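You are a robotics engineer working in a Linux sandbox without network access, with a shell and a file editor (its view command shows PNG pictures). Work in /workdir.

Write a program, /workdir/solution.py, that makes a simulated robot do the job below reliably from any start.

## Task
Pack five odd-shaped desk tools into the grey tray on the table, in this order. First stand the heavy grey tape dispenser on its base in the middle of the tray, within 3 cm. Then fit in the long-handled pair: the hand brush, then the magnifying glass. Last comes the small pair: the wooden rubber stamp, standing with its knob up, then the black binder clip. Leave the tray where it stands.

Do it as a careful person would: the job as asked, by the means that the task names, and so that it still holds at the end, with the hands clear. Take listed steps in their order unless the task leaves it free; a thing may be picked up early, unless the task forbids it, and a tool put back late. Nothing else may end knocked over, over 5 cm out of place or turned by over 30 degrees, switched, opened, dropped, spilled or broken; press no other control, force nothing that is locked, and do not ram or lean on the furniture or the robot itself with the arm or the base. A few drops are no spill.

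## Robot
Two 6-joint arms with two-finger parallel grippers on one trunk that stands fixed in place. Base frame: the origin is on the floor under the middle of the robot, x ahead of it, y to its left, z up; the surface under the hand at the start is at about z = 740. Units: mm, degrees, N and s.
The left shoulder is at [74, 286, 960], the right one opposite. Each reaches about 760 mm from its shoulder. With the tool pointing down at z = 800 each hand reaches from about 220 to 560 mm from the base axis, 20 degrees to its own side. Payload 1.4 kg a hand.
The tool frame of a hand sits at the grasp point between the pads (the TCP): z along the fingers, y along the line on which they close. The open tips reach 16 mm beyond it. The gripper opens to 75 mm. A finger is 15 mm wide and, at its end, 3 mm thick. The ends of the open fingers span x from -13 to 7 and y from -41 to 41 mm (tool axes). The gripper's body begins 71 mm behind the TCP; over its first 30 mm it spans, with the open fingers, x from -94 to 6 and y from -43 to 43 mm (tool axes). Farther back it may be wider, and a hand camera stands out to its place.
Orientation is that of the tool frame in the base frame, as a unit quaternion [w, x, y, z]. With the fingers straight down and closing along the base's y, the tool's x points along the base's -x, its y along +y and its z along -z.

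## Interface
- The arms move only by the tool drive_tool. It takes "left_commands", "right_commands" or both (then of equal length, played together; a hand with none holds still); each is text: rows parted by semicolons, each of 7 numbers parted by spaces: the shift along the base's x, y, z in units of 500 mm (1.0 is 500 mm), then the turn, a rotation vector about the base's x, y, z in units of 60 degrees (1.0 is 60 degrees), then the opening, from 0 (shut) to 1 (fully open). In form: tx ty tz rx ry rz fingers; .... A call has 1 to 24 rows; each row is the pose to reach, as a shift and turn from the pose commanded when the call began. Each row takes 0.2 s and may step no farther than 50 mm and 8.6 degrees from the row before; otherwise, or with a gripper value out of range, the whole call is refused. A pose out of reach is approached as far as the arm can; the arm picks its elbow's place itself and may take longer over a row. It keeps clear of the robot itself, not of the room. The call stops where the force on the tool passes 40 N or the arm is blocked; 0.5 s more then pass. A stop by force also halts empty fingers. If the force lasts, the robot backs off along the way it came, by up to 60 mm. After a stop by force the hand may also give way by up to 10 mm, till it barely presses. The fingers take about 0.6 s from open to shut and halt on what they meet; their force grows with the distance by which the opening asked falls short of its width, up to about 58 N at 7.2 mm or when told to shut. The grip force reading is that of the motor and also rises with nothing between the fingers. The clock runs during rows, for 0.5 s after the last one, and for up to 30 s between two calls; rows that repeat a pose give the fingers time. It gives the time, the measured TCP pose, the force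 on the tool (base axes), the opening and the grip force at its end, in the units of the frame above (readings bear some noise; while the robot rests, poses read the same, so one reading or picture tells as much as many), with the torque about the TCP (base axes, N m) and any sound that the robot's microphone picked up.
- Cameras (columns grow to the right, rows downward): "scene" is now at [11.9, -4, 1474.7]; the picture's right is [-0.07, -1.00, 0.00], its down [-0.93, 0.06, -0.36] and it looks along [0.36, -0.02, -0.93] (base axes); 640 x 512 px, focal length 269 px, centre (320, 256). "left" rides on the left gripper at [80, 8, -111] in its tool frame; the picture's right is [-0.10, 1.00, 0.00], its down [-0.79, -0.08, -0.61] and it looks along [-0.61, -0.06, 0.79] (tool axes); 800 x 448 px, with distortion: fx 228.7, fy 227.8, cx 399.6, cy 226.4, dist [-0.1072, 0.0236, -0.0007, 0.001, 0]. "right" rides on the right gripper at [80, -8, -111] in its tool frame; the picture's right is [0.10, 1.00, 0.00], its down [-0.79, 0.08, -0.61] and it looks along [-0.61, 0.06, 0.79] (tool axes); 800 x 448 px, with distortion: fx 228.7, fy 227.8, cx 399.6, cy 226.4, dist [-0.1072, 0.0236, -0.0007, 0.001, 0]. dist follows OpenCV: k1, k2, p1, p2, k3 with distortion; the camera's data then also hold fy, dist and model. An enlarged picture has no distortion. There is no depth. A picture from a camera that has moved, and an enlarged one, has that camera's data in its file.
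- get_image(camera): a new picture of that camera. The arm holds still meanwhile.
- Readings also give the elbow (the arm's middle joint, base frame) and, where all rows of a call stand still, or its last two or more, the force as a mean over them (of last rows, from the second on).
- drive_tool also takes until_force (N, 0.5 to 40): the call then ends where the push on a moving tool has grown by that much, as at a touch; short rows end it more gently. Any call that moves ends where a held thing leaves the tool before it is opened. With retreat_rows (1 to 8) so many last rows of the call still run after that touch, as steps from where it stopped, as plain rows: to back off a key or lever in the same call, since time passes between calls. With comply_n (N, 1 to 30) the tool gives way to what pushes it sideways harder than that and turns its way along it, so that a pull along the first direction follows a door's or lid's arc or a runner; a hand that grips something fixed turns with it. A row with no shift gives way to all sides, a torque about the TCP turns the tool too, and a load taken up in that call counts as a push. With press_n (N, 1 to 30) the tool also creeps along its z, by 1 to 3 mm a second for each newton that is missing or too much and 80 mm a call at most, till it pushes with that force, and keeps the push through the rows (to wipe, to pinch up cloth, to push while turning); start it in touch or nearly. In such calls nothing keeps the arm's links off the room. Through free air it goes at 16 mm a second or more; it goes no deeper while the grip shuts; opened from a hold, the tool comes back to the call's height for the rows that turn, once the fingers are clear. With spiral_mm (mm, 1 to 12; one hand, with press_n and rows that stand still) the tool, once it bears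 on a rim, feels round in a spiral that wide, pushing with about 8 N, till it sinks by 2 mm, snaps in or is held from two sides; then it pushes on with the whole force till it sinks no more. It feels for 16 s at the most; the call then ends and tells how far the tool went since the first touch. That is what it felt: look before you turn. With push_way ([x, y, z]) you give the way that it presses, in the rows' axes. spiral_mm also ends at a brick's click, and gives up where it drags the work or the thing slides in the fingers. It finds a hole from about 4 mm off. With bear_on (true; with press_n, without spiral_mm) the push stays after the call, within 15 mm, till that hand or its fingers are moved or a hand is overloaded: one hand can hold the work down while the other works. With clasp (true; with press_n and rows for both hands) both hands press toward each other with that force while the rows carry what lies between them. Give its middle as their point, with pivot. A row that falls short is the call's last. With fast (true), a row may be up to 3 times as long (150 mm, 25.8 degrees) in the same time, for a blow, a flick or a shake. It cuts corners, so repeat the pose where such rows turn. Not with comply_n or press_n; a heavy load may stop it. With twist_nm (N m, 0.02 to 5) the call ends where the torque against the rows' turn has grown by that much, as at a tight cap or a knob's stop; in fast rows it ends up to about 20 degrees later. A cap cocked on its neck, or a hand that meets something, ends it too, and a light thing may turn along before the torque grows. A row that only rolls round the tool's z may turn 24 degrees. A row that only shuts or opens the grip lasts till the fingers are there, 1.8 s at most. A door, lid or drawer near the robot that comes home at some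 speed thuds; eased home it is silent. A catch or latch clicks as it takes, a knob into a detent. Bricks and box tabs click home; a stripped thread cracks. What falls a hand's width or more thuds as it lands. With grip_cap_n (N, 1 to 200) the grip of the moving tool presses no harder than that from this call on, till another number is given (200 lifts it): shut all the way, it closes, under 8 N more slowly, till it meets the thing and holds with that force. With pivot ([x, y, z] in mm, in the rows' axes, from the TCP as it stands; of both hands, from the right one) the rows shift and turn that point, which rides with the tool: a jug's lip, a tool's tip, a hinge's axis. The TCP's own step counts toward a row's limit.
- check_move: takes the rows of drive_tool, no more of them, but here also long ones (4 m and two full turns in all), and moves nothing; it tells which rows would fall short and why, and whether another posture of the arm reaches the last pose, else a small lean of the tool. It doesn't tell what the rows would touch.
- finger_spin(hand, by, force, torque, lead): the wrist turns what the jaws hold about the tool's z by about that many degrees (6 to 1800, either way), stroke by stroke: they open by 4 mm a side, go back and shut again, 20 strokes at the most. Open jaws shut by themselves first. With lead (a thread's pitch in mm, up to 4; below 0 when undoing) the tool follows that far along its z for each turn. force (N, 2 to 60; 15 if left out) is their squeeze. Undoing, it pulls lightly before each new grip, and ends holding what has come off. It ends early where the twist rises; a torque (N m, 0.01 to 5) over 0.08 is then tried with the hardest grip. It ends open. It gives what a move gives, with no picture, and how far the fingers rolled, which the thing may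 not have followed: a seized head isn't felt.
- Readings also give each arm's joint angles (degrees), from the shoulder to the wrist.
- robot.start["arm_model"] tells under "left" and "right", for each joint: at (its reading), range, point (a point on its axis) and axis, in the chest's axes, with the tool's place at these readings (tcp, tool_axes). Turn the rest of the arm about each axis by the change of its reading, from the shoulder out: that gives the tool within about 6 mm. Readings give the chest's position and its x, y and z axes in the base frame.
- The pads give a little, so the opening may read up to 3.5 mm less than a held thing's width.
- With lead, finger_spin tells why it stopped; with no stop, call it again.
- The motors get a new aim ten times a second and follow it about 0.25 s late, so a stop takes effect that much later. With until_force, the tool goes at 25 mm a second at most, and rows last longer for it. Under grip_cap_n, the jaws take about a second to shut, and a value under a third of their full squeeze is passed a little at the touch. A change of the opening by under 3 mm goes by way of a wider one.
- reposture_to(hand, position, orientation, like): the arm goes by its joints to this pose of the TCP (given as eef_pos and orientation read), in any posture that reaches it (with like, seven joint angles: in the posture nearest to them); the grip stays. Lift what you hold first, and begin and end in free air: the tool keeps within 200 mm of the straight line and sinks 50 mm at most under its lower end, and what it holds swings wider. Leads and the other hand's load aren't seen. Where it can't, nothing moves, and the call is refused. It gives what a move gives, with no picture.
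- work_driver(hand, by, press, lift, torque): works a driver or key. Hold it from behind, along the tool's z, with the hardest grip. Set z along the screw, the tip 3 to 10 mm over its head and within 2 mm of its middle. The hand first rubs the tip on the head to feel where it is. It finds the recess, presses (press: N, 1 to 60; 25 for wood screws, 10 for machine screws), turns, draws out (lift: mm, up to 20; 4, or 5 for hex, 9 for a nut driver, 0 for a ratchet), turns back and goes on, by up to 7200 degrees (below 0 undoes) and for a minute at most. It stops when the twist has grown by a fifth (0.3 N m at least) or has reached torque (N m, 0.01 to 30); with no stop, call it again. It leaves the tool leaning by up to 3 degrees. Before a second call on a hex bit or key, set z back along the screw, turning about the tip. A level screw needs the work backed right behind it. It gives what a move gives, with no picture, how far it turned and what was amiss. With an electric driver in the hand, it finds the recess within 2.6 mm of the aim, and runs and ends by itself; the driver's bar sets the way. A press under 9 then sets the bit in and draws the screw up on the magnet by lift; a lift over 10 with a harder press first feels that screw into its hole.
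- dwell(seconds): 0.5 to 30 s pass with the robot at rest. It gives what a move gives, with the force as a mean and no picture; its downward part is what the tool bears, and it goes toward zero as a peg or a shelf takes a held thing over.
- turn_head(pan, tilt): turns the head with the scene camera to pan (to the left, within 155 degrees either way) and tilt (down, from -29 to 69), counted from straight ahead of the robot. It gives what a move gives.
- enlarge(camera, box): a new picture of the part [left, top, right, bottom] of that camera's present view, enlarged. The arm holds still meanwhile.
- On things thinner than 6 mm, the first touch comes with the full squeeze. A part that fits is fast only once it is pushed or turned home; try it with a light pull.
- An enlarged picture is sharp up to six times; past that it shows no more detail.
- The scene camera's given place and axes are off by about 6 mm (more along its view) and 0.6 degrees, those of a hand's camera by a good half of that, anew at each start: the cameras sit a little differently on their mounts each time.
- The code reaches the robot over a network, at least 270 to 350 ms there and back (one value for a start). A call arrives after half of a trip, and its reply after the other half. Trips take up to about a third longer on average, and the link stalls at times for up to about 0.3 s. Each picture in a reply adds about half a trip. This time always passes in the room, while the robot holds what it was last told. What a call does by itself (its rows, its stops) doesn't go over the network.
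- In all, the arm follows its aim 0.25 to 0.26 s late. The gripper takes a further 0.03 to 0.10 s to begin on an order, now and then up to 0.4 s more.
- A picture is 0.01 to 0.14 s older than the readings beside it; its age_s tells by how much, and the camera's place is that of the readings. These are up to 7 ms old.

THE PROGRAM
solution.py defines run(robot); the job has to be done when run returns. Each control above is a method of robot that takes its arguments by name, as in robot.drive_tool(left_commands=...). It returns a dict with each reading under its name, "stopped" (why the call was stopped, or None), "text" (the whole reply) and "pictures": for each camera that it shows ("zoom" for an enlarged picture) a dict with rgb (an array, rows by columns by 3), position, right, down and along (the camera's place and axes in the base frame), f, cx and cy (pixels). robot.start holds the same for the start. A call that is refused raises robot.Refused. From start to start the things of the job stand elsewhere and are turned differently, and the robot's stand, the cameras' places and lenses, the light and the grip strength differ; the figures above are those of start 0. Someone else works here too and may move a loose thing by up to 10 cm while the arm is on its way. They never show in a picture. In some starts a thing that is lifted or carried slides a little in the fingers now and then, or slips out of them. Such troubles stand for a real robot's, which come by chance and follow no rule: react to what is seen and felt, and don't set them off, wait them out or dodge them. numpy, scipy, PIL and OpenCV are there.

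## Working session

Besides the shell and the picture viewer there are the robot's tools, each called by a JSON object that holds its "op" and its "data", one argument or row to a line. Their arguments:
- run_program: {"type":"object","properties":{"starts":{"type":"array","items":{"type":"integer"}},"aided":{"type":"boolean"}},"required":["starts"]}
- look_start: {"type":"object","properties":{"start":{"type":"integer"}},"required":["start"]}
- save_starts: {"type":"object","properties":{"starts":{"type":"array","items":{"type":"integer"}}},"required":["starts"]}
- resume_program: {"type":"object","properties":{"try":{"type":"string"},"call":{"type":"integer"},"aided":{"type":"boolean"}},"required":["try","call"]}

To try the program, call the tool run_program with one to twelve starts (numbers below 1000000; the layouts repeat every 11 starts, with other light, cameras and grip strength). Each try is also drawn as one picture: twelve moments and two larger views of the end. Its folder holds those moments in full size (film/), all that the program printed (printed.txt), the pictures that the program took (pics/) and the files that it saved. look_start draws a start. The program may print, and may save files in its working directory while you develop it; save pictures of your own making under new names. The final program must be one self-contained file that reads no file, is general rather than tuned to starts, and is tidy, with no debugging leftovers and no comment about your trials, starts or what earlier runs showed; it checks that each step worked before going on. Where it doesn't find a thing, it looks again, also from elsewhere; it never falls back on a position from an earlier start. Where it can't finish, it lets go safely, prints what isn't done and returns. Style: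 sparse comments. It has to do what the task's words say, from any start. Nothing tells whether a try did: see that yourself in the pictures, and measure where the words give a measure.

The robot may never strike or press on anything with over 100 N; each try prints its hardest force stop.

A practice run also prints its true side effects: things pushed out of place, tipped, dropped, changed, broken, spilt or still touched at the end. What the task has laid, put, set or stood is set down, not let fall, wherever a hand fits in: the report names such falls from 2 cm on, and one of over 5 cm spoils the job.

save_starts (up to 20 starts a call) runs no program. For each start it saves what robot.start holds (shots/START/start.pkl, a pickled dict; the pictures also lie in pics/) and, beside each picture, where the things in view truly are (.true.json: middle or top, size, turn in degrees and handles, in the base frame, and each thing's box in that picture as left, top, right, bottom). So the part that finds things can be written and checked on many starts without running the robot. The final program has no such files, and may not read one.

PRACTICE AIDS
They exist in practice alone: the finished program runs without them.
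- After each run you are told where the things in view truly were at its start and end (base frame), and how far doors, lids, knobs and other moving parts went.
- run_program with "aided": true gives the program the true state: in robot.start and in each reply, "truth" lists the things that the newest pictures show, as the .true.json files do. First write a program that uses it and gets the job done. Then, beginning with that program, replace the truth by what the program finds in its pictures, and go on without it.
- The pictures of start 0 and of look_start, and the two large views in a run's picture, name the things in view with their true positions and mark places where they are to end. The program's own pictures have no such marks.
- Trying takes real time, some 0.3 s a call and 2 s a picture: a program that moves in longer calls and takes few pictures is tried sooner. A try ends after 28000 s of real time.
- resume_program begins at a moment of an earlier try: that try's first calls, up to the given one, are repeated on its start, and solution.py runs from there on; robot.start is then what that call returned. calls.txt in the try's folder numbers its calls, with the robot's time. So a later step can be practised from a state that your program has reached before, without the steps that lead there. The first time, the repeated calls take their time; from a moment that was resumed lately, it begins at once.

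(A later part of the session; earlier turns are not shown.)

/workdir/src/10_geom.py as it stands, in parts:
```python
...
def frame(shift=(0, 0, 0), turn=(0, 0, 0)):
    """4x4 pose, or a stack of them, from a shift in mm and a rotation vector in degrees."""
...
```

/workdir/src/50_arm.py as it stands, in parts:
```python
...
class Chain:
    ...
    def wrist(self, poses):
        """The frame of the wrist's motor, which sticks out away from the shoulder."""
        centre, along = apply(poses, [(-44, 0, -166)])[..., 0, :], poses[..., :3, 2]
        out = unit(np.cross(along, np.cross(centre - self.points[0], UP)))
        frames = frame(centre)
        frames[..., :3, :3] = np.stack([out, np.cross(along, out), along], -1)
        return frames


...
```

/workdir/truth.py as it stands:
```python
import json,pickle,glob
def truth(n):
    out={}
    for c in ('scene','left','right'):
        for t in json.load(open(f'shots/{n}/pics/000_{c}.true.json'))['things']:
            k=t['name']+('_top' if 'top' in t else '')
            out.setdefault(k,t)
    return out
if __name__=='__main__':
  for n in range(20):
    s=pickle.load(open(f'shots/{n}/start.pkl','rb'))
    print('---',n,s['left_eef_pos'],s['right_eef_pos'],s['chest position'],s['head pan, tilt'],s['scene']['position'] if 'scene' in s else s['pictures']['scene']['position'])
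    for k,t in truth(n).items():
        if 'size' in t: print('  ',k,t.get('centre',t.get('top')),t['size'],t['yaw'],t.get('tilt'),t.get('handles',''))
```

```bash
cd /workdir; cat src/80_job.py; cat dev_tail.py; cat t10.py; cat build.py core.py
```

```text
# ---------------------------------------------------------------- the job

class Job:
    def __init__(self, robot):
        self.world = World(robot)
        self.arms = [Arm(robot, side) for side in ("left", "right")]

    def prepare(self):
        world = self.world
        self.clear_away()
        for pan, tilt in ((0, 60), (8, 52), (-8, 66)):
            world.turn_head(pan, tilt)
            views = world.find_tray()
            if views:
                break
        else:
            return False
        world.survey(views)
        for arm in self.arms:
            arm.calibrate()
            with suppress(Trouble):
                world.observe(arm, 1.6)
        return True

    def look_around(self, tool):
        """Look for a tool with the hands' cameras, from beside the tray and from over it."""
        for out, arm in itertools.product((340, 60), self.arms):
            goal = frame((330, np.sign(arm.park[1, 3]) * out, TABLE + 190)) @ DOWN
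            before = tool.body
            with suppress(Trouble):
                arm.move(*route(arm, Room(self.world), goal))
                view, parts = self.world.observe(arm, 1.3)
                if self.world.find(tool, [view], parts):
                    break
            tool.body = before or tool.body
            self.clear_away()
        self.clear_away()

    def in_place(self, tool):
        """Whether it lies in the tray as the job asks."""
        if not (tool.body and self.world.contains(tool.body)):
            return False
        pose = inv(self.world.tray.pose) @ tool.body.pose
        if tool is self.world.tools[0] and np.linalg.norm(pose[:2, 3]) > 26:
            return False
        return slant(pose[:3, 2]) < 10 or not tool.upright

    def packed(self, tool):
        return bool(tool.set_down) and self.in_place(tool)

    def pick(self, arm, tool, grasp, width):
        hold = inv(tool.body.pose) @ grasp.pose
        arm.opening, arm.way_out = grasp.opening, grasp.tilt

        def above(height):
            return raised(tool.body.pose @ hold, height, grasp.tilt)

        arm.move(*route(arm, Room(self.world), above(HOVER)))
        self.world.observe(arm, 1.0, tool)
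        clear = max(apply(tool.body.pose, tool.points)[:, 2].max() - grasp.pose[2, 3] + 28, 34)
        arm.reach(above(clear), 3, pace=25)
        arm.own_sag = arm.sag
        self.world.observe(arm, 0.4, tool)
        tool.distrust(hold)
        tool.mirages = []
        if tool.home is None and self.world.margin(tool.body.middle) < 0:
            tool.home = tool.body.middle
        for height, within in [(clear, 3)] + [(30, 3)] * bool(clear > 42) + [(12, 2), (0, 1.5)]:
            if arm.reach(above(height), within, 3 if height else 2, pace=10) > 8:
                raise Trouble(f"the fingers don't get down round the {tool.name}")
        log("at grasp", (inv(above(0)) @ arm.pose)[:3, 3], turn_of(inv(above(0)) @ arm.pose))  # DEV
        held, lift = tool.body.moved(inv(arm.pose)), [above(30), above(HOVER)]
        arm.relax()
        arm.jaws(0)
        log("grip", arm.width, width)  # DEV
        if not width - 8 < arm.width < width + 8:
            arm.jaws(grasp.opening)
            raise Trouble(f"the fingers didn't close on the {tool.name} as they should")
        arm.held = held.moved(frame((0, -apply(held.pose, hold[:3, 3])[1], 0)))
        tool.body = tool.set_down = None
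        with suppress(Trouble):
            arm.move(*lift, pace=15)
            arm.reach(lift[-1], 8)
        arm.way_out = 0

    def touch_down(self, arm, goal, start, step):
        """Come down toward goal and past it till something bears the hand."""
        for height in np.arange(start - step, -18, -step):
            aim = frame(height * UP) @ goal
            arm.move(aim, pace=10)
            if arm.pose[2, 3] - aim[2, 3] > 3 + step / 2:
                break

    def place(self, arm, tool, slot, opening, fall):
        """Set the held tool down at slot; it is let go no higher than fall over it."""
        def above(height):
            return frame(height * UP) @ slot @ inv(arm.held.pose)

        for height, within in ((84, 3), (52, 3), (28, 2.5), (14, 2)):
            if arm.reach(above(height), within) > 10:
                raise Trouble(f"something is in the way of the {tool.name}")
            if height == 28:
                self.world.observe(arm, 0.4, tool)
        self.touch_down(arm, above(0), 13, 4)
        height = arm.pose[2, 3] - above(0)[2, 3]
        log("down", height, (inv(above(0)) @ arm.pose)[:3, 3])  # DEV
        if height > fall:
            raise Trouble(f"the {tool.name} doesn't get all the way down")
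        arm.relax()
        shift = arm.pose[:2, 3] - above(0)[:2, 3]
        arm.held = None
        tool.body = Body(tool.shape, frame((*shift, 0)) @ slot)
        tool.set_down = tool.body if self.world.contains(tool.body) else None
        before = arm.pose  # DEV
        arm.jaws(max(opening, arm.width + 8))
        log("sprang", arm.pose[:3, 3] - before[:3, 3], check(self.world, tool))  # DEV
        top = raised(arm.pose, HOVER)
        arm.move(raised(arm.pose, 25), pace=10)
        arm.move(top)
        self.world.observe(arm, 0.7)
        log("left", check(self.world, tool))  # DEV

    def deliver(self, arm, room, tool, places, costs, chosen):
        """Carry the held tool to the chosen place, or to another if that turns out not to do."""
        failures = 0
        for _ in range(10):
            try:
                arm.jaws(0)
                self.rise(arm)
                hover = raised(places[chosen] @ inv(arm.held.pose), HOVER)
                arm.move(*route(arm, room, hover), pace=25)
                arm.reach(hover, 8, 2)
                self.world.observe(arm, 1.0, tool)
                favour = 2.0 * (np.arange(len(costs)) == chosen)
                ends = rate(arm, room, places @ inv(arm.held.pose), np.full(len(costs), arm.width), costs - favour)
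                if not ends:
                    return
                moved = Body(tool.shape, places[chosen])
                chosen = next(iter(ends))
                log("end", chosen, describe(ends[chosen]), (inv(self.world.tray.pose) @ places[chosen])[:3, 3], heading(places[chosen][:3, 0]))  # DEV
                if moved.distance(Body(tool.shape, places[chosen])) < 25:
                    return self.place(arm, tool, places[chosen], ends[chosen].opening, 9 + 3 * failures)
            except Trouble as trouble:
                if not arm.held:
                    raise
                print(trouble)
                log("trouble", trouble)  # DEV
                failures += 1
                costs = costs + 3 * failures * (np.linalg.norm(places[:, :2, 3] - places[chosen][:2, 3], axis=1) < 30)

    def transfer(self, tool):
        world, room = self.world, Room(self.world, tool)
        rest = tool.rests[0] if tool.upright else tool.rest_like(tool.body.pose)
        (inside, costs), (outside, outside_costs) = slots(world, room, tool, rest), spots(world, room, tool, rest)
        plan, first = plan_transfer(self.arms, room, tool, inside, costs), 0
        if not plan and self.in_place(tool):
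            tool.set_down = tool.body
            return
        if not plan:
            plan, first = plan_transfer(self.arms, room, tool, outside, outside_costs), len(inside)
        if not plan:
            raise Trouble(f"there is no way to take the {tool.name} and fit it in")
        arm, grasp, width, chosen = plan
        log("plan", tool.name, arm.side, describe(grasp), "table" * bool(first))  # DEV
        self.pick(arm, tool, grasp, width)
        if not arm.held:
            raise Trouble(f"the {tool.name} has slipped out")
        self.deliver(arm, room, tool, np.concatenate([inside, outside]), np.r_[costs, outside_costs + 25], first + chosen)

    def rise(self, arm):
        """Take the hand, and what it holds, up over the things on the table."""
        points = [apply(arm.pose, [(0, 0, 16)])] + ([apply(arm.pose @ arm.held.pose, arm.held.shape.corners)] if arm.held else [])
        height = TABLE + HOVER - np.vstack(points)[:, 2].min()
        if height > 12:
            path = [raised(arm.pose, h, arm.way_out) for h in (min(30, height), height)]
            arm.move(*path, pace=15)
            arm.reach(path[-1], 10, 2)
        arm.way_out = 0

    def clear_away(self):
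        """Set down what a hand still holds, and take both hands out of the way."""
        for arm, _ in itertools.product(self.arms, range(4)):
            with suppress(Trouble):
                if arm.held:
                    height = apply(arm.pose @ arm.held.pose, arm.held.shape.corners)[:, 2].min() - TABLE
                    with suppress(Trouble):
                        self.touch_down(arm, raised(arm.pose, -height), height, 8)
                    arm.held = None
                if arm.miss(arm.park) > 30:
                    if self.world.tray:
                        arm.relax()
                        if arm.opening == 0:
                            arm.jaws(arm.width + 16)
                        self.rise(arm)
                    arm.move(*(route(arm, Room(self.world), arm.park) if self.world.tray else [arm.park]))

    def run(self):
        if not self.prepare():
            print("Not done: the tray wasn't found, so nothing is packed.")
            return
        tools, tries = self.world.tools, Counter()
        while tool := next((tool for tool in tools if not self.packed(tool) and tries[tool] < 7), None):
            tries[tool] += 1
            try:
                if not tool.body:
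                    tries[tool] += 2
                    self.look_around(tool)
                if not tool.body:
                    raise Trouble(f"the {tool.name} wasn't found")
                self.transfer(tool)
            except Trouble as trouble:
                print(trouble)
                log("trouble", trouble)  # DEV
            self.clear_away()
            for tool in self.world.survey():
                if tool.set_down and tool.upright:
                    self.look_around(tool)
        left = [tool.name for tool in tools if not self.packed(tool)]
        print("Not done: " + ", ".join(left) if left else "All five tools are packed.")


def run(robot):
    robot = Spy(robot)  # DEV
    Job(robot).run()
    robot.finish()  # DEV


import pickle, time
np.set_printoptions(precision=1, suppress=True, linewidth=200)
SPY = None
NAMES = ('letter tray', 'tape dispenser', 'hand brush', 'magnifying glass', 'rubber stamp', 'binder clip')

class Spy:
    def __init__(s, robot):
        global SPY
        SPY = s; s.r = robot; s.start = robot.start; s.Refused = robot.Refused; s.truth = {}; s.n = 0; s.t = 0; s.k = 0; s.t0 = time.time(); s.lines = []
        s.see(robot.start)
        pickle.dump((0, 'start', {}, {k: v for k, v in robot.start.items() if k not in ('pictures', 'text', 'truth')}), open('calls.pkl', 'ab'))
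    def see(s, r):
        s.t = r.get('t', s.t)
        for t in r.get('truth', []):
            if 'centre' in t and t['name'] in NAMES: s.truth[t['name']] = t
    def __getattr__(s, name):
        def call(**kw):
            r = getattr(s.r, name)(**kw); s.n += 1; s.see(r)
            pickle.dump((s.n, name, kw, {k: v for k, v in r.items() if k not in ('pictures', 'text', 'truth')}), open('calls.pkl', 'ab'))
            if r.get('stopped'): log('STOPPED', r['stopped'])
            for line in r['text'].splitlines():
                if 'sound' in line or 'heard' in line: log('SOUND', line)
            return r
        return call
    def finish(s):
        log('end; real', time.time() - s.t0, 'cpu', time.process_time())

def log(*a):
    line = f'[{SPY.n if SPY else 0} {SPY.t if SPY else 0:.0f}s] ' + ' '.join(f'{x:.2f}' if isinstance(x, (float, np.floating)) else str(x).replace('np.float64', '') for x in a)
    if SPY: open('log.txt', 'a').write(line + '\n')
    else: print(line)

def describe(p):
    return f'(c{p.cost:.1f} p{p.pose[:3, 3]} yaw{wrap(heading(p.pose[:3, 1]) - 90):.0f} lean{slant(-p.pose[:3, 2]):.0f} roll{90 - slant(p.pose[:3, 1]):.0f} open{p.opening:.0f} tilt{p.tilt})'

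def check(world, tool):
    if not tool.body: return 'NONE'
    p = inv(world.tray.pose) @ tool.body.pose
    out = f'{p[:3, 3]} yaw {heading(p[:3, 0]):.0f} tilt {slant(p[:3, 2]):.0f}'
    if SPY and tool.name in SPY.truth and 'letter tray' in SPY.truth:
        t, y = SPY.truth[tool.name], SPY.truth['letter tray']
        q = apply(inv(frame((*y['centre'][:2], TABLE), (0, 0, y['yaw'] + 90))), t['centre'])
        out += f" | true {q} yaw {t['yaw'] - y['yaw'] - 90:.0f} tilt {t.get('tilt')}"
    return out

def sketch(view, bodies):
    if not SPY: return
    im = (np.clip(view.rgb / np.percentile(view.rgb, 99), 0, 1) ** .7 * 255).astype(np.uint8)
    for o in outlines([view], bodies):
        for (u, v), k in zip(o.pixel, o.support()):
            cv2.circle(im, (int(u * 16), int(v * 16)), 10, (int(255 * (1 - min(1, k * 1.6))), int(255 * min(1, k * 1.6)), 0), -1, cv2.LINE_AA, 4)
    cv2.putText(im, str(SPY.n), (5, 25), 0, .9, (255, 0, 255), 2)
    cv2.imwrite(f'o{SPY.n:03d}.jpg', im[..., ::-1], [cv2.IMWRITE_JPEG_QUALITY, 88])
    pickle.dump(dict(pose=view.pose, f=view.f, centre=view.centre, n=SPY.n, poses=[(len(b.shape.corners), b.pose) for b in bodies], truth=dict(SPY.truth)), open(f'o{SPY.n:03d}.pkl', 'wb'))
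from core import *
from truth import truth
class R: start=pickle.load(open('shots/0/start.pkl','rb'))
arms=[Arm(R,s) for s in ('left','right')]
def world(n):
    tr=truth(n); w=World(R); w.tray=Body(TRAY,truepose(tr['letter tray'])); w.head=View.of(R.start['pictures']['scene'])
    c=np.array(tr['letter tray']['centre']); w.crate=Body(CRATE,frame((c[0]+274,c[1]-315,740),(0,0,90)))
    for t in w.tools: t.body=Body(t.shape,truepose(tr[t.name])); t.home=t.body.middle
    return w
if __name__=='__main__':
  for n in map(int,sys.argv[1:]):
    w=world(n); print('--',n); said=[]
    log.__globals__['log']=lambda *a: said.append(a)
    for t in w.tools:
        said.clear(); t0=time.time(); room=Room(w,t); S=slots(w,room,t,t.rests[0]); t2=time.time(); plan=plan_transfer(arms,room,t,*S); t3=time.time()
        if not plan: print(t.name,'NO PLAN',len(S[0])); continue
        arm,grasp,width,k=plan; slot=S[0][k]; o=[a for a in said if a[1]==arm.side][0]
        short=lambda d:d[:d.index(' p[')]+d[d.index(']')+1:].replace(' roll0','').replace(' roll-0','').replace(' tilt0','')
        print(f'{t.name[:2]} {arm.side[0]} {t2-t0:.0f}+{t3-t2:.0f}s w{width:.0f} z{grasp.pose[2,3]-740:.0f}',short(o[2]),short(o[3]),(inv(w.tray.pose)@slot)[:2,3],round(heading(slot[:3,0])),f'{S[1][k]:.1f}')
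        t.body=Body(t.shape,slot)
import glob,sys
src=''.join(open(f).read() for f in sorted(glob.glob('/workdir/src/*.py')))
if __name__=='__main__':
    if 'final' in sys.argv: src=''.join(l for l in src.splitlines(True) if '# DEV' not in l)
    else: src+=open('/workdir/dev_tail.py').read()
    open('/workdir/solution.py','w').write(src)
import build,time,pickle,sys,glob
exec(compile(build.src+open('/workdir/dev_tail.py').read(),'all','exec'))
from show import *
cv2.setNumThreads(1)
def truepose(t): return frame([*t['centre'][:2],t['foot_top_z'][0]],[0,0,t['yaw']+(90 if t['name']=='letter tray' else 0)])
def draw(view,bodies,others=(),s=1):
    im=cv2.resize(bright(view.rgb),None,fx=s,fy=s,interpolation=cv2.INTER_CUBIC)
    for o in outlines([view],bodies,others):
        for (u,v),k in zip((o.pixel+.5)*s-.5,o.support()): cv2.circle(im,(int(u*16),int(v*16)),14,(int(255*(1-min(1,k*1.6))),int(255*min(1,k*1.6)),0),-1,cv2.LINE_AA,4)
    return im
```

```bash
cd /workdir; cat src/30_view.py src/40_find.py
```

```text
# ---------------------------------------------------------------- pictures

TRUST = np.array([1.0, 1.0, 1.0, 1.5, 0.4, 0.5, 0.0])  # how surely each material shows its edges
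BINS = 10


class View:
    """A pinhole picture; pose holds the camera's right, down and forward axes and its place."""

    def __init__(self, rgb, pose, f, cx, cy):
        self.rgb, self.pose, self.f = rgb, pose, f
        self.centre = np.array([cx, cy]) - 0.5
        self.size = np.array(rgb.shape[1::-1])
        self.cache = {}

    @classmethod
    def of(cls, picture):
        pose = np.eye(4)
        axes = np.stack([picture[k] for k in ("right", "down", "along")], 1)
        pose[:3, :3] = Rotation.from_matrix(axes).as_matrix()
        pose[:3, 3] = picture["position"]
        return cls(picture["rgb"], pose, picture["f"], picture["cx"], picture["cy"])

    def at(self, pose):
        view = copy.copy(self)
        view.pose = pose
        return view

    @property
    def eye(self):
        return self.pose[:3, 3]

    def project(self, points):
        local = (points - self.eye) @ self.pose[:3, :3]
        depth = np.maximum(local[..., 2], 1.0)
        return self.f * local[..., :2] / depth[..., None] + self.centre, depth

    def holds(self, pixels, border=3):
        return ((pixels >= border) & (pixels < self.size - border)).all(-1)

    def sample(self, maps, layers, points):
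        u, v = np.moveaxis(np.clip(self.project(points)[0] + 0.5, 0, self.size - 1).astype(int), -1, 0)
        return maps[layers, v, u]

    def direction(self, points, steps):
        """For edges through points: their pixels, normals in the picture, bins and lengths in pixels."""
        pixel = self.project(points)[0]
        along = self.project(points + steps)[0] - pixel
        normal = unit(along) @ np.array([[0, 1], [-1, 0]])
        bins = np.round(np.arctan2(normal[:, 1], normal[:, 0]) * BINS / np.pi).astype(int) % BINS
        return pixel, normal, bins, np.linalg.norm(along, axis=1)

    def colours(self, blur):
        """Log brightness, yellowness and redness."""
        r, g, b = np.log(cv2.GaussianBlur(self.rgb.astype(np.float32), (0, 0), blur) + 12).transpose(2, 0, 1)
        return np.dstack([(r + g + b) / 3, (r + g) / 2 - b, r - g])

    def gradients(self):
        """Structure tensor as (energy, cos 2a part, sin 2a part), in units of the grain's energy."""
        if "gradients" not in self.cache:
            image = self.colours(1.0) * np.float32([1, 0.6, 0.4])
            gx, gy = (cv2.Sobel(image, cv2.CV_32F, *d, scale=1 / 8) for d in ((1, 0), (0, 1)))
            xx, yy, xy = ((p * q).sum(2) for p, q in ((gx, gx), (gy, gy), (gx, gy)))
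            tensor = cv2.GaussianBlur(np.dstack([xx + yy, xx - yy, 2 * xy]), (0, 0), 0.7)
            self.cache["gradients"] = tensor / (3 * np.percentile(tensor[::3, ::3, 0], 40) + 0.004 ** 2)
        return self.cache["gradients"]

    def nearness(self, tolerance):
        """For each of BINS directions, how near an edge of that direction is, less the local average."""
        if tolerance not in self.cache:
            energy, cos, sin = self.gradients().transpose(2, 0, 1)
            angle = np.arctan2(sin, cos) / 2
            height = np.minimum(np.sqrt(np.hypot(cos, sin)) * 100, 30000)
            thin = cv2.Canny(*((height * f(angle)).astype(np.int16) for f in (np.cos, np.sin)), 100, 170, L2gradient=True)
            thin = (thin > 0) & (np.hypot(cos, sin) > 0.6 * energy)
            maps = []
            for k in range(BINS):
                edges = thin & (np.cos(2 * (angle - k * np.pi / BINS)) > np.cos(1.7 * np.pi / BINS))
                distance = cv2.distanceTransform((~edges).astype(np.uint8), cv2.DIST_L2, 3)
                near = np.exp(-0.5 * np.minimum(distance / tolerance, 6) ** 2)
                near -= 0.7 * cv2.blur(near, (int(10 * tolerance) | 1,) * 2)
                near[[0, -1]], near[:, [0, -1]] = 0, 0
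                maps.append(near)
            self.cache[tolerance] = np.array(maps)
        return self.cache[tolerance]

    def likeness(self):
        """For each material, how much each pixel looks like it against its surroundings (0 to 1)."""
        if "likeness" not in self.cache:
            image = self.colours(1.2)
            step = max(2, round(7 * self.f / (self.eye[2] - TABLE)))
            ground = median_filter(image[::step, ::step], (15, 15, 1))
            light, yellow, red = (image - cv2.resize(ground, image.shape[1::-1])).transpose(2, 0, 1)
            maps = np.zeros((len(TRUST), *light.shape), np.float32)
            maps[DARK] = ramp(-light, 0.2, 0.7) * ramp(-np.abs(red), -0.35, -0.2)
            maps[WOOD] = ramp(yellow, 0.15, 0.4) * ramp(red, 0.08, 0.2)
            maps[TAPE] = ramp(yellow, 0.12, 0.35) * ramp(-red, -0.35, -0.2)
            maps[HAIR] = ramp(-light, 0.1, 0.5) * ramp(yellow, 0, 0.15)
            maps[:, [0, -1]], maps[:, :, [0, -1]] = 0, 0
            self.cache["likeness"] = maps
        return self.cache["likeness"]


class Body:
    """A shape at a pose."""

    def __init__(self, shape, pose):
        self.shape, self.pose = shape, pose

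    def moved(self, motion):
        return Body(self.shape, motion @ self.pose)

    @property
    def middle(self):
        return apply(self.pose, self.shape.middle)

    def holds(self, point):
        point = apply(inv(self.pose), point)
        return ((point > self.shape.low) & (point < self.shape.high)).all()

    def distance(self, other):
        """How far its farthest corner lies from the same corner of the other."""
        return np.linalg.norm(apply(self.pose, self.shape.corners) - apply(other.pose, self.shape.corners), axis=1).max()

    def hides(self, eye, points):
        back = inv(self.pose)
        eye, points = apply(back, eye), apply(back, points)
        with np.errstate(divide="ignore", invalid="ignore"):
            near, far = np.sort([(c - eye) / (points - eye) for c in (self.shape.low, self.shape.high)], 0)
        hidden = near.max(1) < np.minimum(far.min(1), 1)
        if hidden.any():
            hidden[hidden] = self.shape.hides(eye, points[hidden])
        return hidden


class Outline:
    """The edge points of some bodies that a view should show."""

    def __init__(self, view, bodies, others=()):
        rows = []
        for n, body in enumerate(bodies):
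            shape = body.shape
            seen, rim = shape.outline(apply(inv(body.pose), view.eye))
            point = apply(body.pose, shape.edge[seen])
            keep = view.holds(view.project(point)[0])
            for other in [*bodies, *others]:
                if other is not body and keep.any():
                    keep[keep] = ~other.hides(view.eye, point[keep])
            trust = np.where(rim, 1, 0.5) * TRUST[shape.edge_stuff[seen]]
            rows.append(np.c_[point, shape.step[seen] @ body.pose[:3, :3].T, trust, np.full(len(seen), n)][keep])
        rows = np.vstack(rows)
        self.view, self.point, self.body = view, rows[:, :3], rows[:, 7].astype(int)
        self.pixel, self.normal, self.bin, length = view.direction(self.point, rows[:, 3:6])
        self.scale = view.f / view.project(self.point)[1]
        self.weight = rows[:, 6] * length / self.scale

    def slopes(self):
        """For each point, the world vector whose product with a shift is the move across the edge."""
        view = self.view
        inward = -(self.normal * (self.pixel - view.centre)).sum(1) / view.f
        return np.c_[self.normal, inward] @ view.pose[:3, :3].T

    def matches(self, reach):
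        """Offsets in mm and strengths of the picture's edges across each point."""
        steps = np.linspace(-reach, reach, 2 * int(np.clip(reach * np.median(self.scale), 5, 24)) + 1)
        at = (self.pixel[:, None] + (self.normal * self.scale[:, None])[:, None] * steps[:, None]).astype(np.float32)
        energy, cos, sin = cv2.remap(self.view.gradients(), at[..., 0], at[..., 1], cv2.INTER_LINEAR).transpose(2, 0, 1)
        nx, ny = self.normal.T[..., None]
        across = cos * (nx * nx - ny * ny) + sin * 2 * nx * ny
        height = np.sqrt(np.maximum(energy + across, 0))
        left, mid, right = height[:, :-2], height[:, 1:-1], height[:, 2:]
        peak = (mid > left) & (mid >= right)
        offset = steps[1:-1] + (steps[1] - steps[0]) * peak * (right - left) / (2 * (2 * mid - left - right) + 1e-9)
        aligned = np.clip(across / (energy + 1e-9), 0, 1) ** 4
        return offset, peak * (aligned * np.sqrt(energy) / (np.sqrt(energy) + 2))[:, 1:-1]

    def support(self):
        """Per point, how well an edge of the picture runs through it (0 to 1)."""
        offset, strength = self.matches(4.0)
        tolerance = np.hypot(1.0, 0.7 / self.scale)[:, None]
        return (strength * np.exp(-0.5 * (offset / tolerance) ** 2)).max(1)


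def outlines(views, bodies, others=()):
    return [line for line in (Outline(view, bodies, others) for view in views) if len(line.point) > 5]


def support(views, bodies, others=(), least=1.0):
    """The share of the bodies' outline that the pictures bear out, and the outline's length."""
    lines = outlines(views, bodies, others)
    length = sum(line.weight.sum() for line in lines)
    return sum(line.weight @ line.support() for line in lines) / max(length, least), length


def refine(views, bodies, pivot, sigma, others=(), widths=(5, 2.5, 1.2), start=None, own=None):
    """Lay bodies on the pictures' edges by a common motion (shift, turn about pivot) of spread sigma and,
    with own, by one more motion each. Gives the common motion and the bodies moved by their own."""
    spreads = np.concatenate([sigma, *(own or [])])
    prior = np.diag(1 / np.square(np.maximum(spreads, 1e-3)))
    state = np.zeros(len(spreads))
    if start is not None:
        state[:6] = start

    def adjusted():
        if own is None:
            return bodies
        return [b.moved(about(b.middle, *s.reshape(2, 3))) for b, s in zip(bodies, state[6:].reshape(-1, 6))]

    for width in widths:
        moved = [b.moved(about(pivot, state[:3], state[3:6])) for b in adjusted()]
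        terms = []
        for line in outlines(views, moved, others):
            slope = line.slopes()
            blocks = [np.c_[slope, np.radians(np.cross(line.point - pivot - state[:3], slope))]]
            for n, body in enumerate(moved if own else []):
                blocks.append(np.c_[slope, np.radians(np.cross(line.point - body.middle, slope))] * (line.body == n)[:, None])
            terms.append((np.hstack(blocks), line.weight, *line.matches(2.5 * width + 1)))
        change = np.zeros(len(state))
        for spread in np.geomspace(width, width / 2, 6):
            info, pull = prior.copy(), -prior @ state
            for jacobian, weight, offset, strength in terms:
                share = strength ** 2 * np.exp(-0.5 * ((offset - (jacobian @ change)[:, None]) / spread) ** 2)
                share *= (weight / (share.sum(1) + 0.08))[:, None] / (12 * max(spread, 0.8) ** 2)
                info += (jacobian.T * share.sum(1)) @ jacobian
                pull += jacobian.T @ (share * offset).sum(1)
            change = np.linalg.solve(info, pull)
        state += change
    return state[:6], adjusted()


def align(views, bodies, pivot, sigma, others=(), tries=4):
    """Like refine, but from far off: scatter guesses, then refine the best. Gives the motion and its support."""
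    sigma, rng = np.maximum(sigma, 1e-3), np.random.default_rng(0)
    lines = outlines(views, bodies, others)
    if not lines:
        return np.zeros(6), 0.0
    picks = [thinned(line.weight, 300 // len(lines)) for line in lines]
    guesses = rng.normal(size=(3000, 6)) * sigma * rng.uniform(0.4, 1.4, (3000, 1))
    for tolerance, scatter in ((6.0, 0.3), (4.0, 0.15), (3.0, 0.08), (2.5, 0)):
        turns = Rotation.from_rotvec(guesses[:, 3:], degrees=True).as_matrix()
        score = -0.004 * np.square(guesses / sigma).sum(1)
        for line, pick in zip(lines, picks):
            points = (line.point[pick] - pivot) @ turns.transpose(0, 2, 1) + pivot + guesses[:, None, :3]
            near = line.view.nearness(max(2, round(tolerance * np.median(line.scale))))
            score += line.view.sample(near, line.bin[pick], points).mean(1) / len(lines)
        guesses = guesses[np.argsort(-score)]
        if scatter:
            guesses = np.repeat(guesses[:60], 25, 0) + rng.normal(size=(1500, 6)) * sigma * scatter
    lever = np.r_[np.ones(3), np.full(3, np.radians(np.linalg.norm(lines[0].point - pivot, axis=1).mean()))]
    results = []
    while len(guesses) and len(results) < tries:
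        state = refine(views, bodies, pivot, sigma, others, (3, 1.8, 1.2), guesses[0] if results else None)[0]
        moved = [b.moved(about(pivot, state[:3], state[3:])) for b in bodies]
        results.append((state, support(views, moved, others)[0]))
        if len(results) > 1:
            guesses = guesses[np.linalg.norm((guesses - guesses[0]) * lever, axis=1) > 8]
    return max(results, key=lambda r: r[1] - 0.001 * np.square(r[0] / sigma).sum())


# ---------------------------------------------------------------- searching

AREA = np.array([[200.0, -600.0], [680.0, 600.0]])  # what the arms can get at
ON_TABLE = np.array([5, 5, 0.5, 0.3, 0.3, 6])


def around(body):
    return body.middle[:2] + np.array([[-120], [120]])


def tint(views, body, others=()):
    """How well the colours in the pictures agree with the body's materials."""
    values = [np.zeros(0)]
    for view in views:
        spots = body.shape.tinted(apply(inv(body.pose), view.eye), 80)
        points = apply(body.pose, body.shape.surface[spots])
        keep = view.holds(view.project(points)[0])
        for other in others:
            keep &= ~other.hides(view.eye, points)
        values.append(view.sample(view.likeness(), body.shape.stuff[spots], points)[keep])
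    values = np.concatenate(values)
    return values.sum() / max(len(values), 5)


def candidates(views, shape, rest, yaws, area=AREA, count=6, cell=120, step=6):
    """The likeliest poses of a shape that lies as rest, from trying it all over the area."""
    offsets = np.arange(step / 2, cell, step) - cell / 2
    shifts = np.stack(np.meshgrid(offsets, offsets, [0]), -1).reshape(-1, 1, 3)
    maps = [np.concatenate([view.nearness(max(2, round(4 * view.f / (view.eye[2] - TABLE)))), view.likeness()])
            for view in views]
    found = []
    for x in np.arange(area[0][0] + cell / 2, area[1][0] + cell / 2, cell):
        for y in np.arange(area[0][1] + cell / 2, area[1][1] + cell / 2, cell):
            rim = (x, y, TABLE) + np.sign(shifts[[0, len(offsets) - 1, -1, -len(offsets)], 0]) * cell / 2
            near = [i for i, view in enumerate(views)
                    if view.holds(view.project(rim)[0], -shape.radius * view.f / 1000).any()]
            for yaw in yaws if near else ():
                pose = frame((x, y, TABLE), (0, 0, yaw)) @ rest
                edges, steps, spots, stuff = shape.sketch(apply(inv(pose), views[near[0]].eye))
                points = apply(pose, np.vstack([edges, spots]))
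                weight = np.r_[np.full(len(edges), 1 / len(edges)), np.full(len(spots), 0.3 / max(len(spots), 1))]
                score = 0
                for i in near:
                    bins = views[i].direction(points[:len(edges)], steps @ pose[:3, :3].T)[2]
                    score = score + views[i].sample(maps[i], np.r_[bins, BINS + stuff], points + shifts) @ weight
                found.append((score.max(), frame(shifts[score.argmax(), 0]) @ pose))
    best = []
    for _, pose in sorted(found, key=lambda f: -f[0]):
        if len(best) < count and all(Body(shape, pose).distance(b) > 25 for b in best):
            best.append(Body(shape, pose))
    return best


def settle(views, body, others=(), sigma=ON_TABLE, widths=(5, 2.5, 1.2)):
    """The body, moved onto the edges in the pictures."""
    state = refine(views, [body], body.middle, sigma, others, widths)[0]
    return body.moved(about(body.middle, state[:3], state[3:]))
```

```bash
cd /workdir; export OMP_NUM_THREADS=1 OPENBLAS_NUM_THREADS=1
python - <<'E'
s=open('src/50_arm.py').read()
s=s.replace("""        frames = frame(centre)
        frames[..., :3, :3] = np.stack([out, np.cross(along, out), along], -1)
""","""        frames = poses.copy()
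        frames[..., :3, :] = np.stack([out, np.cross(along, out), along, centre], -1)
""")
open('src/50_arm.py','w').write(s)
E
python build.py
(timeout 560 python t10.py 0 1 2 3 4 5 > /tmp/a.txt 2>&1 &  timeout 560 python t10.py 6 7 8 9 10 > /tmp/b.txt 2>&1; wait); cat /tmp/a.txt /tmp/b.txt
```

```text
-- 0
ta r 0+0s w57 z22 (c0.5 yaw90 lean0 open75) (c1.0 yaw90 lean0 open75) [  3. -17.] -90 0.0
ha l 0+0s w21 z62 (c1.2 yaw0 lean0 open47) (c4.4 yaw0 lean0 open33) [-9. 90.] 0 1.4
ma l 1+0s w16 z18 (c0.1 yaw71 lean0 open42) (c2.3 yaw-115 lean0 open42) [-84. -18.] -115 1.2
ru r 1+0s w30 z63 (c0.3 yaw84 lean10 open56) (c1.2 yaw135 lean10 open56) [ 93. -66.] -15 0.1
bi r 0+1s w32 z19 (c7.3 yaw18 lean20 open40) (c9.3 yaw60 lean20 open58) [99.  3.] 150 0.1
-- 1
ta r 0+0s w57 z22 (c0.8 yaw90 lean10 open75) (c1.5 yaw90 lean10 open75) [  3. -17.] -90 0.0
ha l 0+0s w21 z62 (c4.6 yaw0 lean10 open33) (c7.9 yaw0 lean10 open39) [-9. 90.] 0 1.4
ma l 1+0s w16 z18 (c0.1 yaw-31 lean0 open42) (c2.0 yaw-115 lean0 open42) [-84. -18.] -115 1.2
ru r 0+0s w31 z62 (c0.9 yaw0 lean20 open57) (c2.3 yaw15 lean20 open57) [ 84. -69.] -45 0.3
bi r 0+1s w32 z18 (c3.8 yaw-53 lean10 open50) (c6.7 yaw-60 lean10 open50) [-120.   21.] -150 0.7
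-- 2
ta r 0+0s w57 z22 (c0.0 yaw-90 lean0 open75) (c1.1 yaw91 lean0 open75) [  3. -17.] 91 0.0
ha l 0+0s w21 z62 (c1.1 yaw0 lean0 open47) (c4.3 yaw1 lean0 open39) [-9. 90.] 1 1.6
ma l 1+0s w16 z18 (c0.0 yaw-24 lean0 open42) (c2.1 yaw-114 lean0 open42) [-105.  -21.] 66 1.6
ru r 1+0s w31 z63 (c0.1 yaw96 lean0 open57) (c0.6 yaw136 lean0 open57) [-75. -69.] -104 0.5
bi r 0+0s w32 z18 (c1.0 yaw41 lean10 open58) (c1.8 yaw1 lean10 open58) [ 87. -21.] -89 0.1
-- 3
ta r 0+0s w57 z22 (c0.3 yaw90 lean10 open75) (c0.9 yaw90 lean10 open75) [  3. -17.] -90 0.0
ha l 0+0s w21 z62 (c1.2 yaw0 lean0 open47) (c4.3 yaw0 lean0 open33) [-9. 90.] 0 1.4
ma l 1+0s w16 z18 (c0.1 yaw19 lean0 open42) (c1.8 yaw-115 lean0 open42) [-84. -18.] -115 1.2
ru r 1+0s w31 z63 (c0.1 yaw-70 lean0 open57) (c1.0 yaw-30 lean0 open57) [-129.   27.] -90 0.4
bi r 1+1s w33 z21 (c3.4 yaw-37 lean8 roll8 open51) (c5.7 yaw-45 lean8 roll8 open51) [ 87. -21.] -135 0.1
-- 4
ta r 0+0s w57 z22 (c4.9 yaw90 lean0 open69 tilt-8) (c5.9 yaw90 lean0 open75) [  3. -17.] -90 0.0
ha l 1+0s w21 z62 (c1.2 yaw0 lean0 open47) (c4.3 yaw0 lean0 open33) [-9. 90.] 0 1.4
ma l 1+0s w16 z18 (c0.1 yaw-27 lean0 open42) (c2.2 yaw-115 lean0 open42) [-105.  -21.] 65 1.6
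ru r 1+0s w31 z63 (c0.1 yaw-52 lean0 open57) (c0.7 yaw0 lean0 open57) [-63. -66.] 90 0.3
bi r 1+1s w32 z19 (c5.8 yaw22 lean20 open44) (c7.1 yaw45 lean20 open58) [ 78. -21.] 135 0.1
-- 5
ta r 0+0s w57 z22 (c6.4 yaw90 lean0 open65 tilt-8) (c7.0 yaw90 lean0 open75) [  3. -17.] -90 0.0
ha l 1+0s w21 z62 (c2.9 yaw-1 lean0 open33) (c5.9 yaw0 lean0 open33) [-9. 90.] 0 1.4
ma l 1+0s w16 z18 (c0.0 yaw3 lean0 open42) (c1.6 yaw-115 lean0 open42) [-84. -18.] -115 1.2
ru r 1+0s w31 z63 (c0.2 yaw-34 lean10 open57) (c0.8 yaw15 lean10 open57) [ 78. -60.] -105 0.1
bi r 0+1s w32 z18 (c0.3 yaw79 lean10 open58) (c2.6 yaw0 lean10 open50) [84. 15.] -90 0.1
-- 6
ta r 0+0s w57 z22 (c1.5 yaw90 lean0 open75 tilt-8) (c2.4 yaw90 lean0 open75) [  3. -17.] -90 0.0
ha l 0+0s w21 z62 (c1.4 yaw9 lean0 open47) (c4.4 yaw0 lean0 open33) [-9. 90.] 0 1.4
ma l 1+0s w16 z18 (c1.0 yaw17 lean10 open42) (c3.3 yaw-115 lean10 open42) [-105.  -24.] 65 1.6
ru r 1+0s w31 z63 (c0.1 yaw-54 lean0 open57) (c0.8 yaw0 lean0 open57) [-69. -69.] 90 0.5
bi r 0+0s w32 z18 (c1.9 yaw-41 lean10 open50) (c3.9 yaw45 lean10 open58) [ 78. -72.] 135 0.1
-- 7
ta r 0+0s w57 z22 (c0.3 yaw90 lean10 open75) (c0.9 yaw90 lean10 open75) [  3. -17.] -90 0.0
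ha l 0+0s w21 z62 (c1.4 yaw0 lean10 open47) (c4.7 yaw0 lean10 open39) [-9. 90.] 0 1.4
ma l 1+0s w16 z18 (c1.2 yaw-59 lean10 open42 tilt8) (c3.1 yaw-115 lean10 open42) [-105.  -24.] 65 1.6
ru r 0+0s w31 z63 (c0.3 yaw16 lean10 open57) (c1.4 yaw0 lean10 open57) [-60. -69.] 90 0.4
bi r 0+0s w32 z18 (c1.9 yaw-33 lean10 open50) (c4.3 yaw0 lean10 open50) [ 84. -66.] -90 0.1
-- 8
ta r 0+0s w57 z22 (c0.5 yaw90 lean10 open75) (c1.0 yaw90 lean10 open75) [  3. -17.] -90 0.0
ha l 0+0s w21 z62 (c1.1 yaw-3 lean0 open47) (c4.3 yaw0 lean0 open33) [-9. 90.] 0 1.4
ma l 1+0s w16 z18 (c0.1 yaw24 lean0 open42) (c1.9 yaw-115 lean0 open42) [-84. -18.] -115 1.2
ru r 0+0s w31 z63 (c0.1 yaw-36 lean0 open57) (c1.1 yaw-30 lean0 open57) [-129.   27.] 90 0.4
bi r 0+1s w32 z18 (c0.3 yaw88 lean10 open58) (c2.3 yaw0 lean10 open50) [ 84. -66.] -90 0.1
-- 9
ta r 0+0s w57 z22 (c0.1 yaw90 lean0 open75) (c0.5 yaw90 lean0 open75) [  3. -17.] -90 0.0
ha l 0+0s w21 z62 (c4.6 yaw-2 lean10 open33) (c7.9 yaw0 lean10 open39) [-9. 90.] 0 1.4
ma l 1+0s w16 z18 (c0.3 yaw-103 lean0 open42) (c2.0 yaw-115 lean0 open42) [-84. -18.] -115 1.2
ru r 1+0s w31 z63 (c0.2 yaw-10 lean10 open57) (c1.3 yaw30 lean10 open57) [ 93. -66.] -30 0.1
bi r 0+1s w32 z18 (c0.1 yaw-76 lean0 open58) (c2.7 yaw0 lean0 open50) [-120.   21.] -90 0.8
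-- 10
ta r 0+0s w57 z40 (c4.1 yaw90 lean10 open75 tilt-8) (c4.7 yaw90 lean10 open75) [  3. -17.] -90 0.0
ha l 1+0s w21 z62 (c1.4 yaw0 lean10 open47) (c4.7 yaw0 lean10 open39) [-9. 90.] 0 1.4
ma l 1+0s w16 z18 (c0.4 yaw43 lean10 open42) (c2.6 yaw-65 lean10 open42) [-105.  -18.] -65 1.5
ru r 1+0s w31 z63 (c0.2 yaw-95 lean0 open57) (c1.2 yaw-60 lean0 open57) [-72.  27.] -60 0.5
bi r 1+1s w32 z18 (c0.3 yaw-86 lean10 open58) (c3.0 yaw0 lean10 open50) [ 84. -66.] -90 0.1
```

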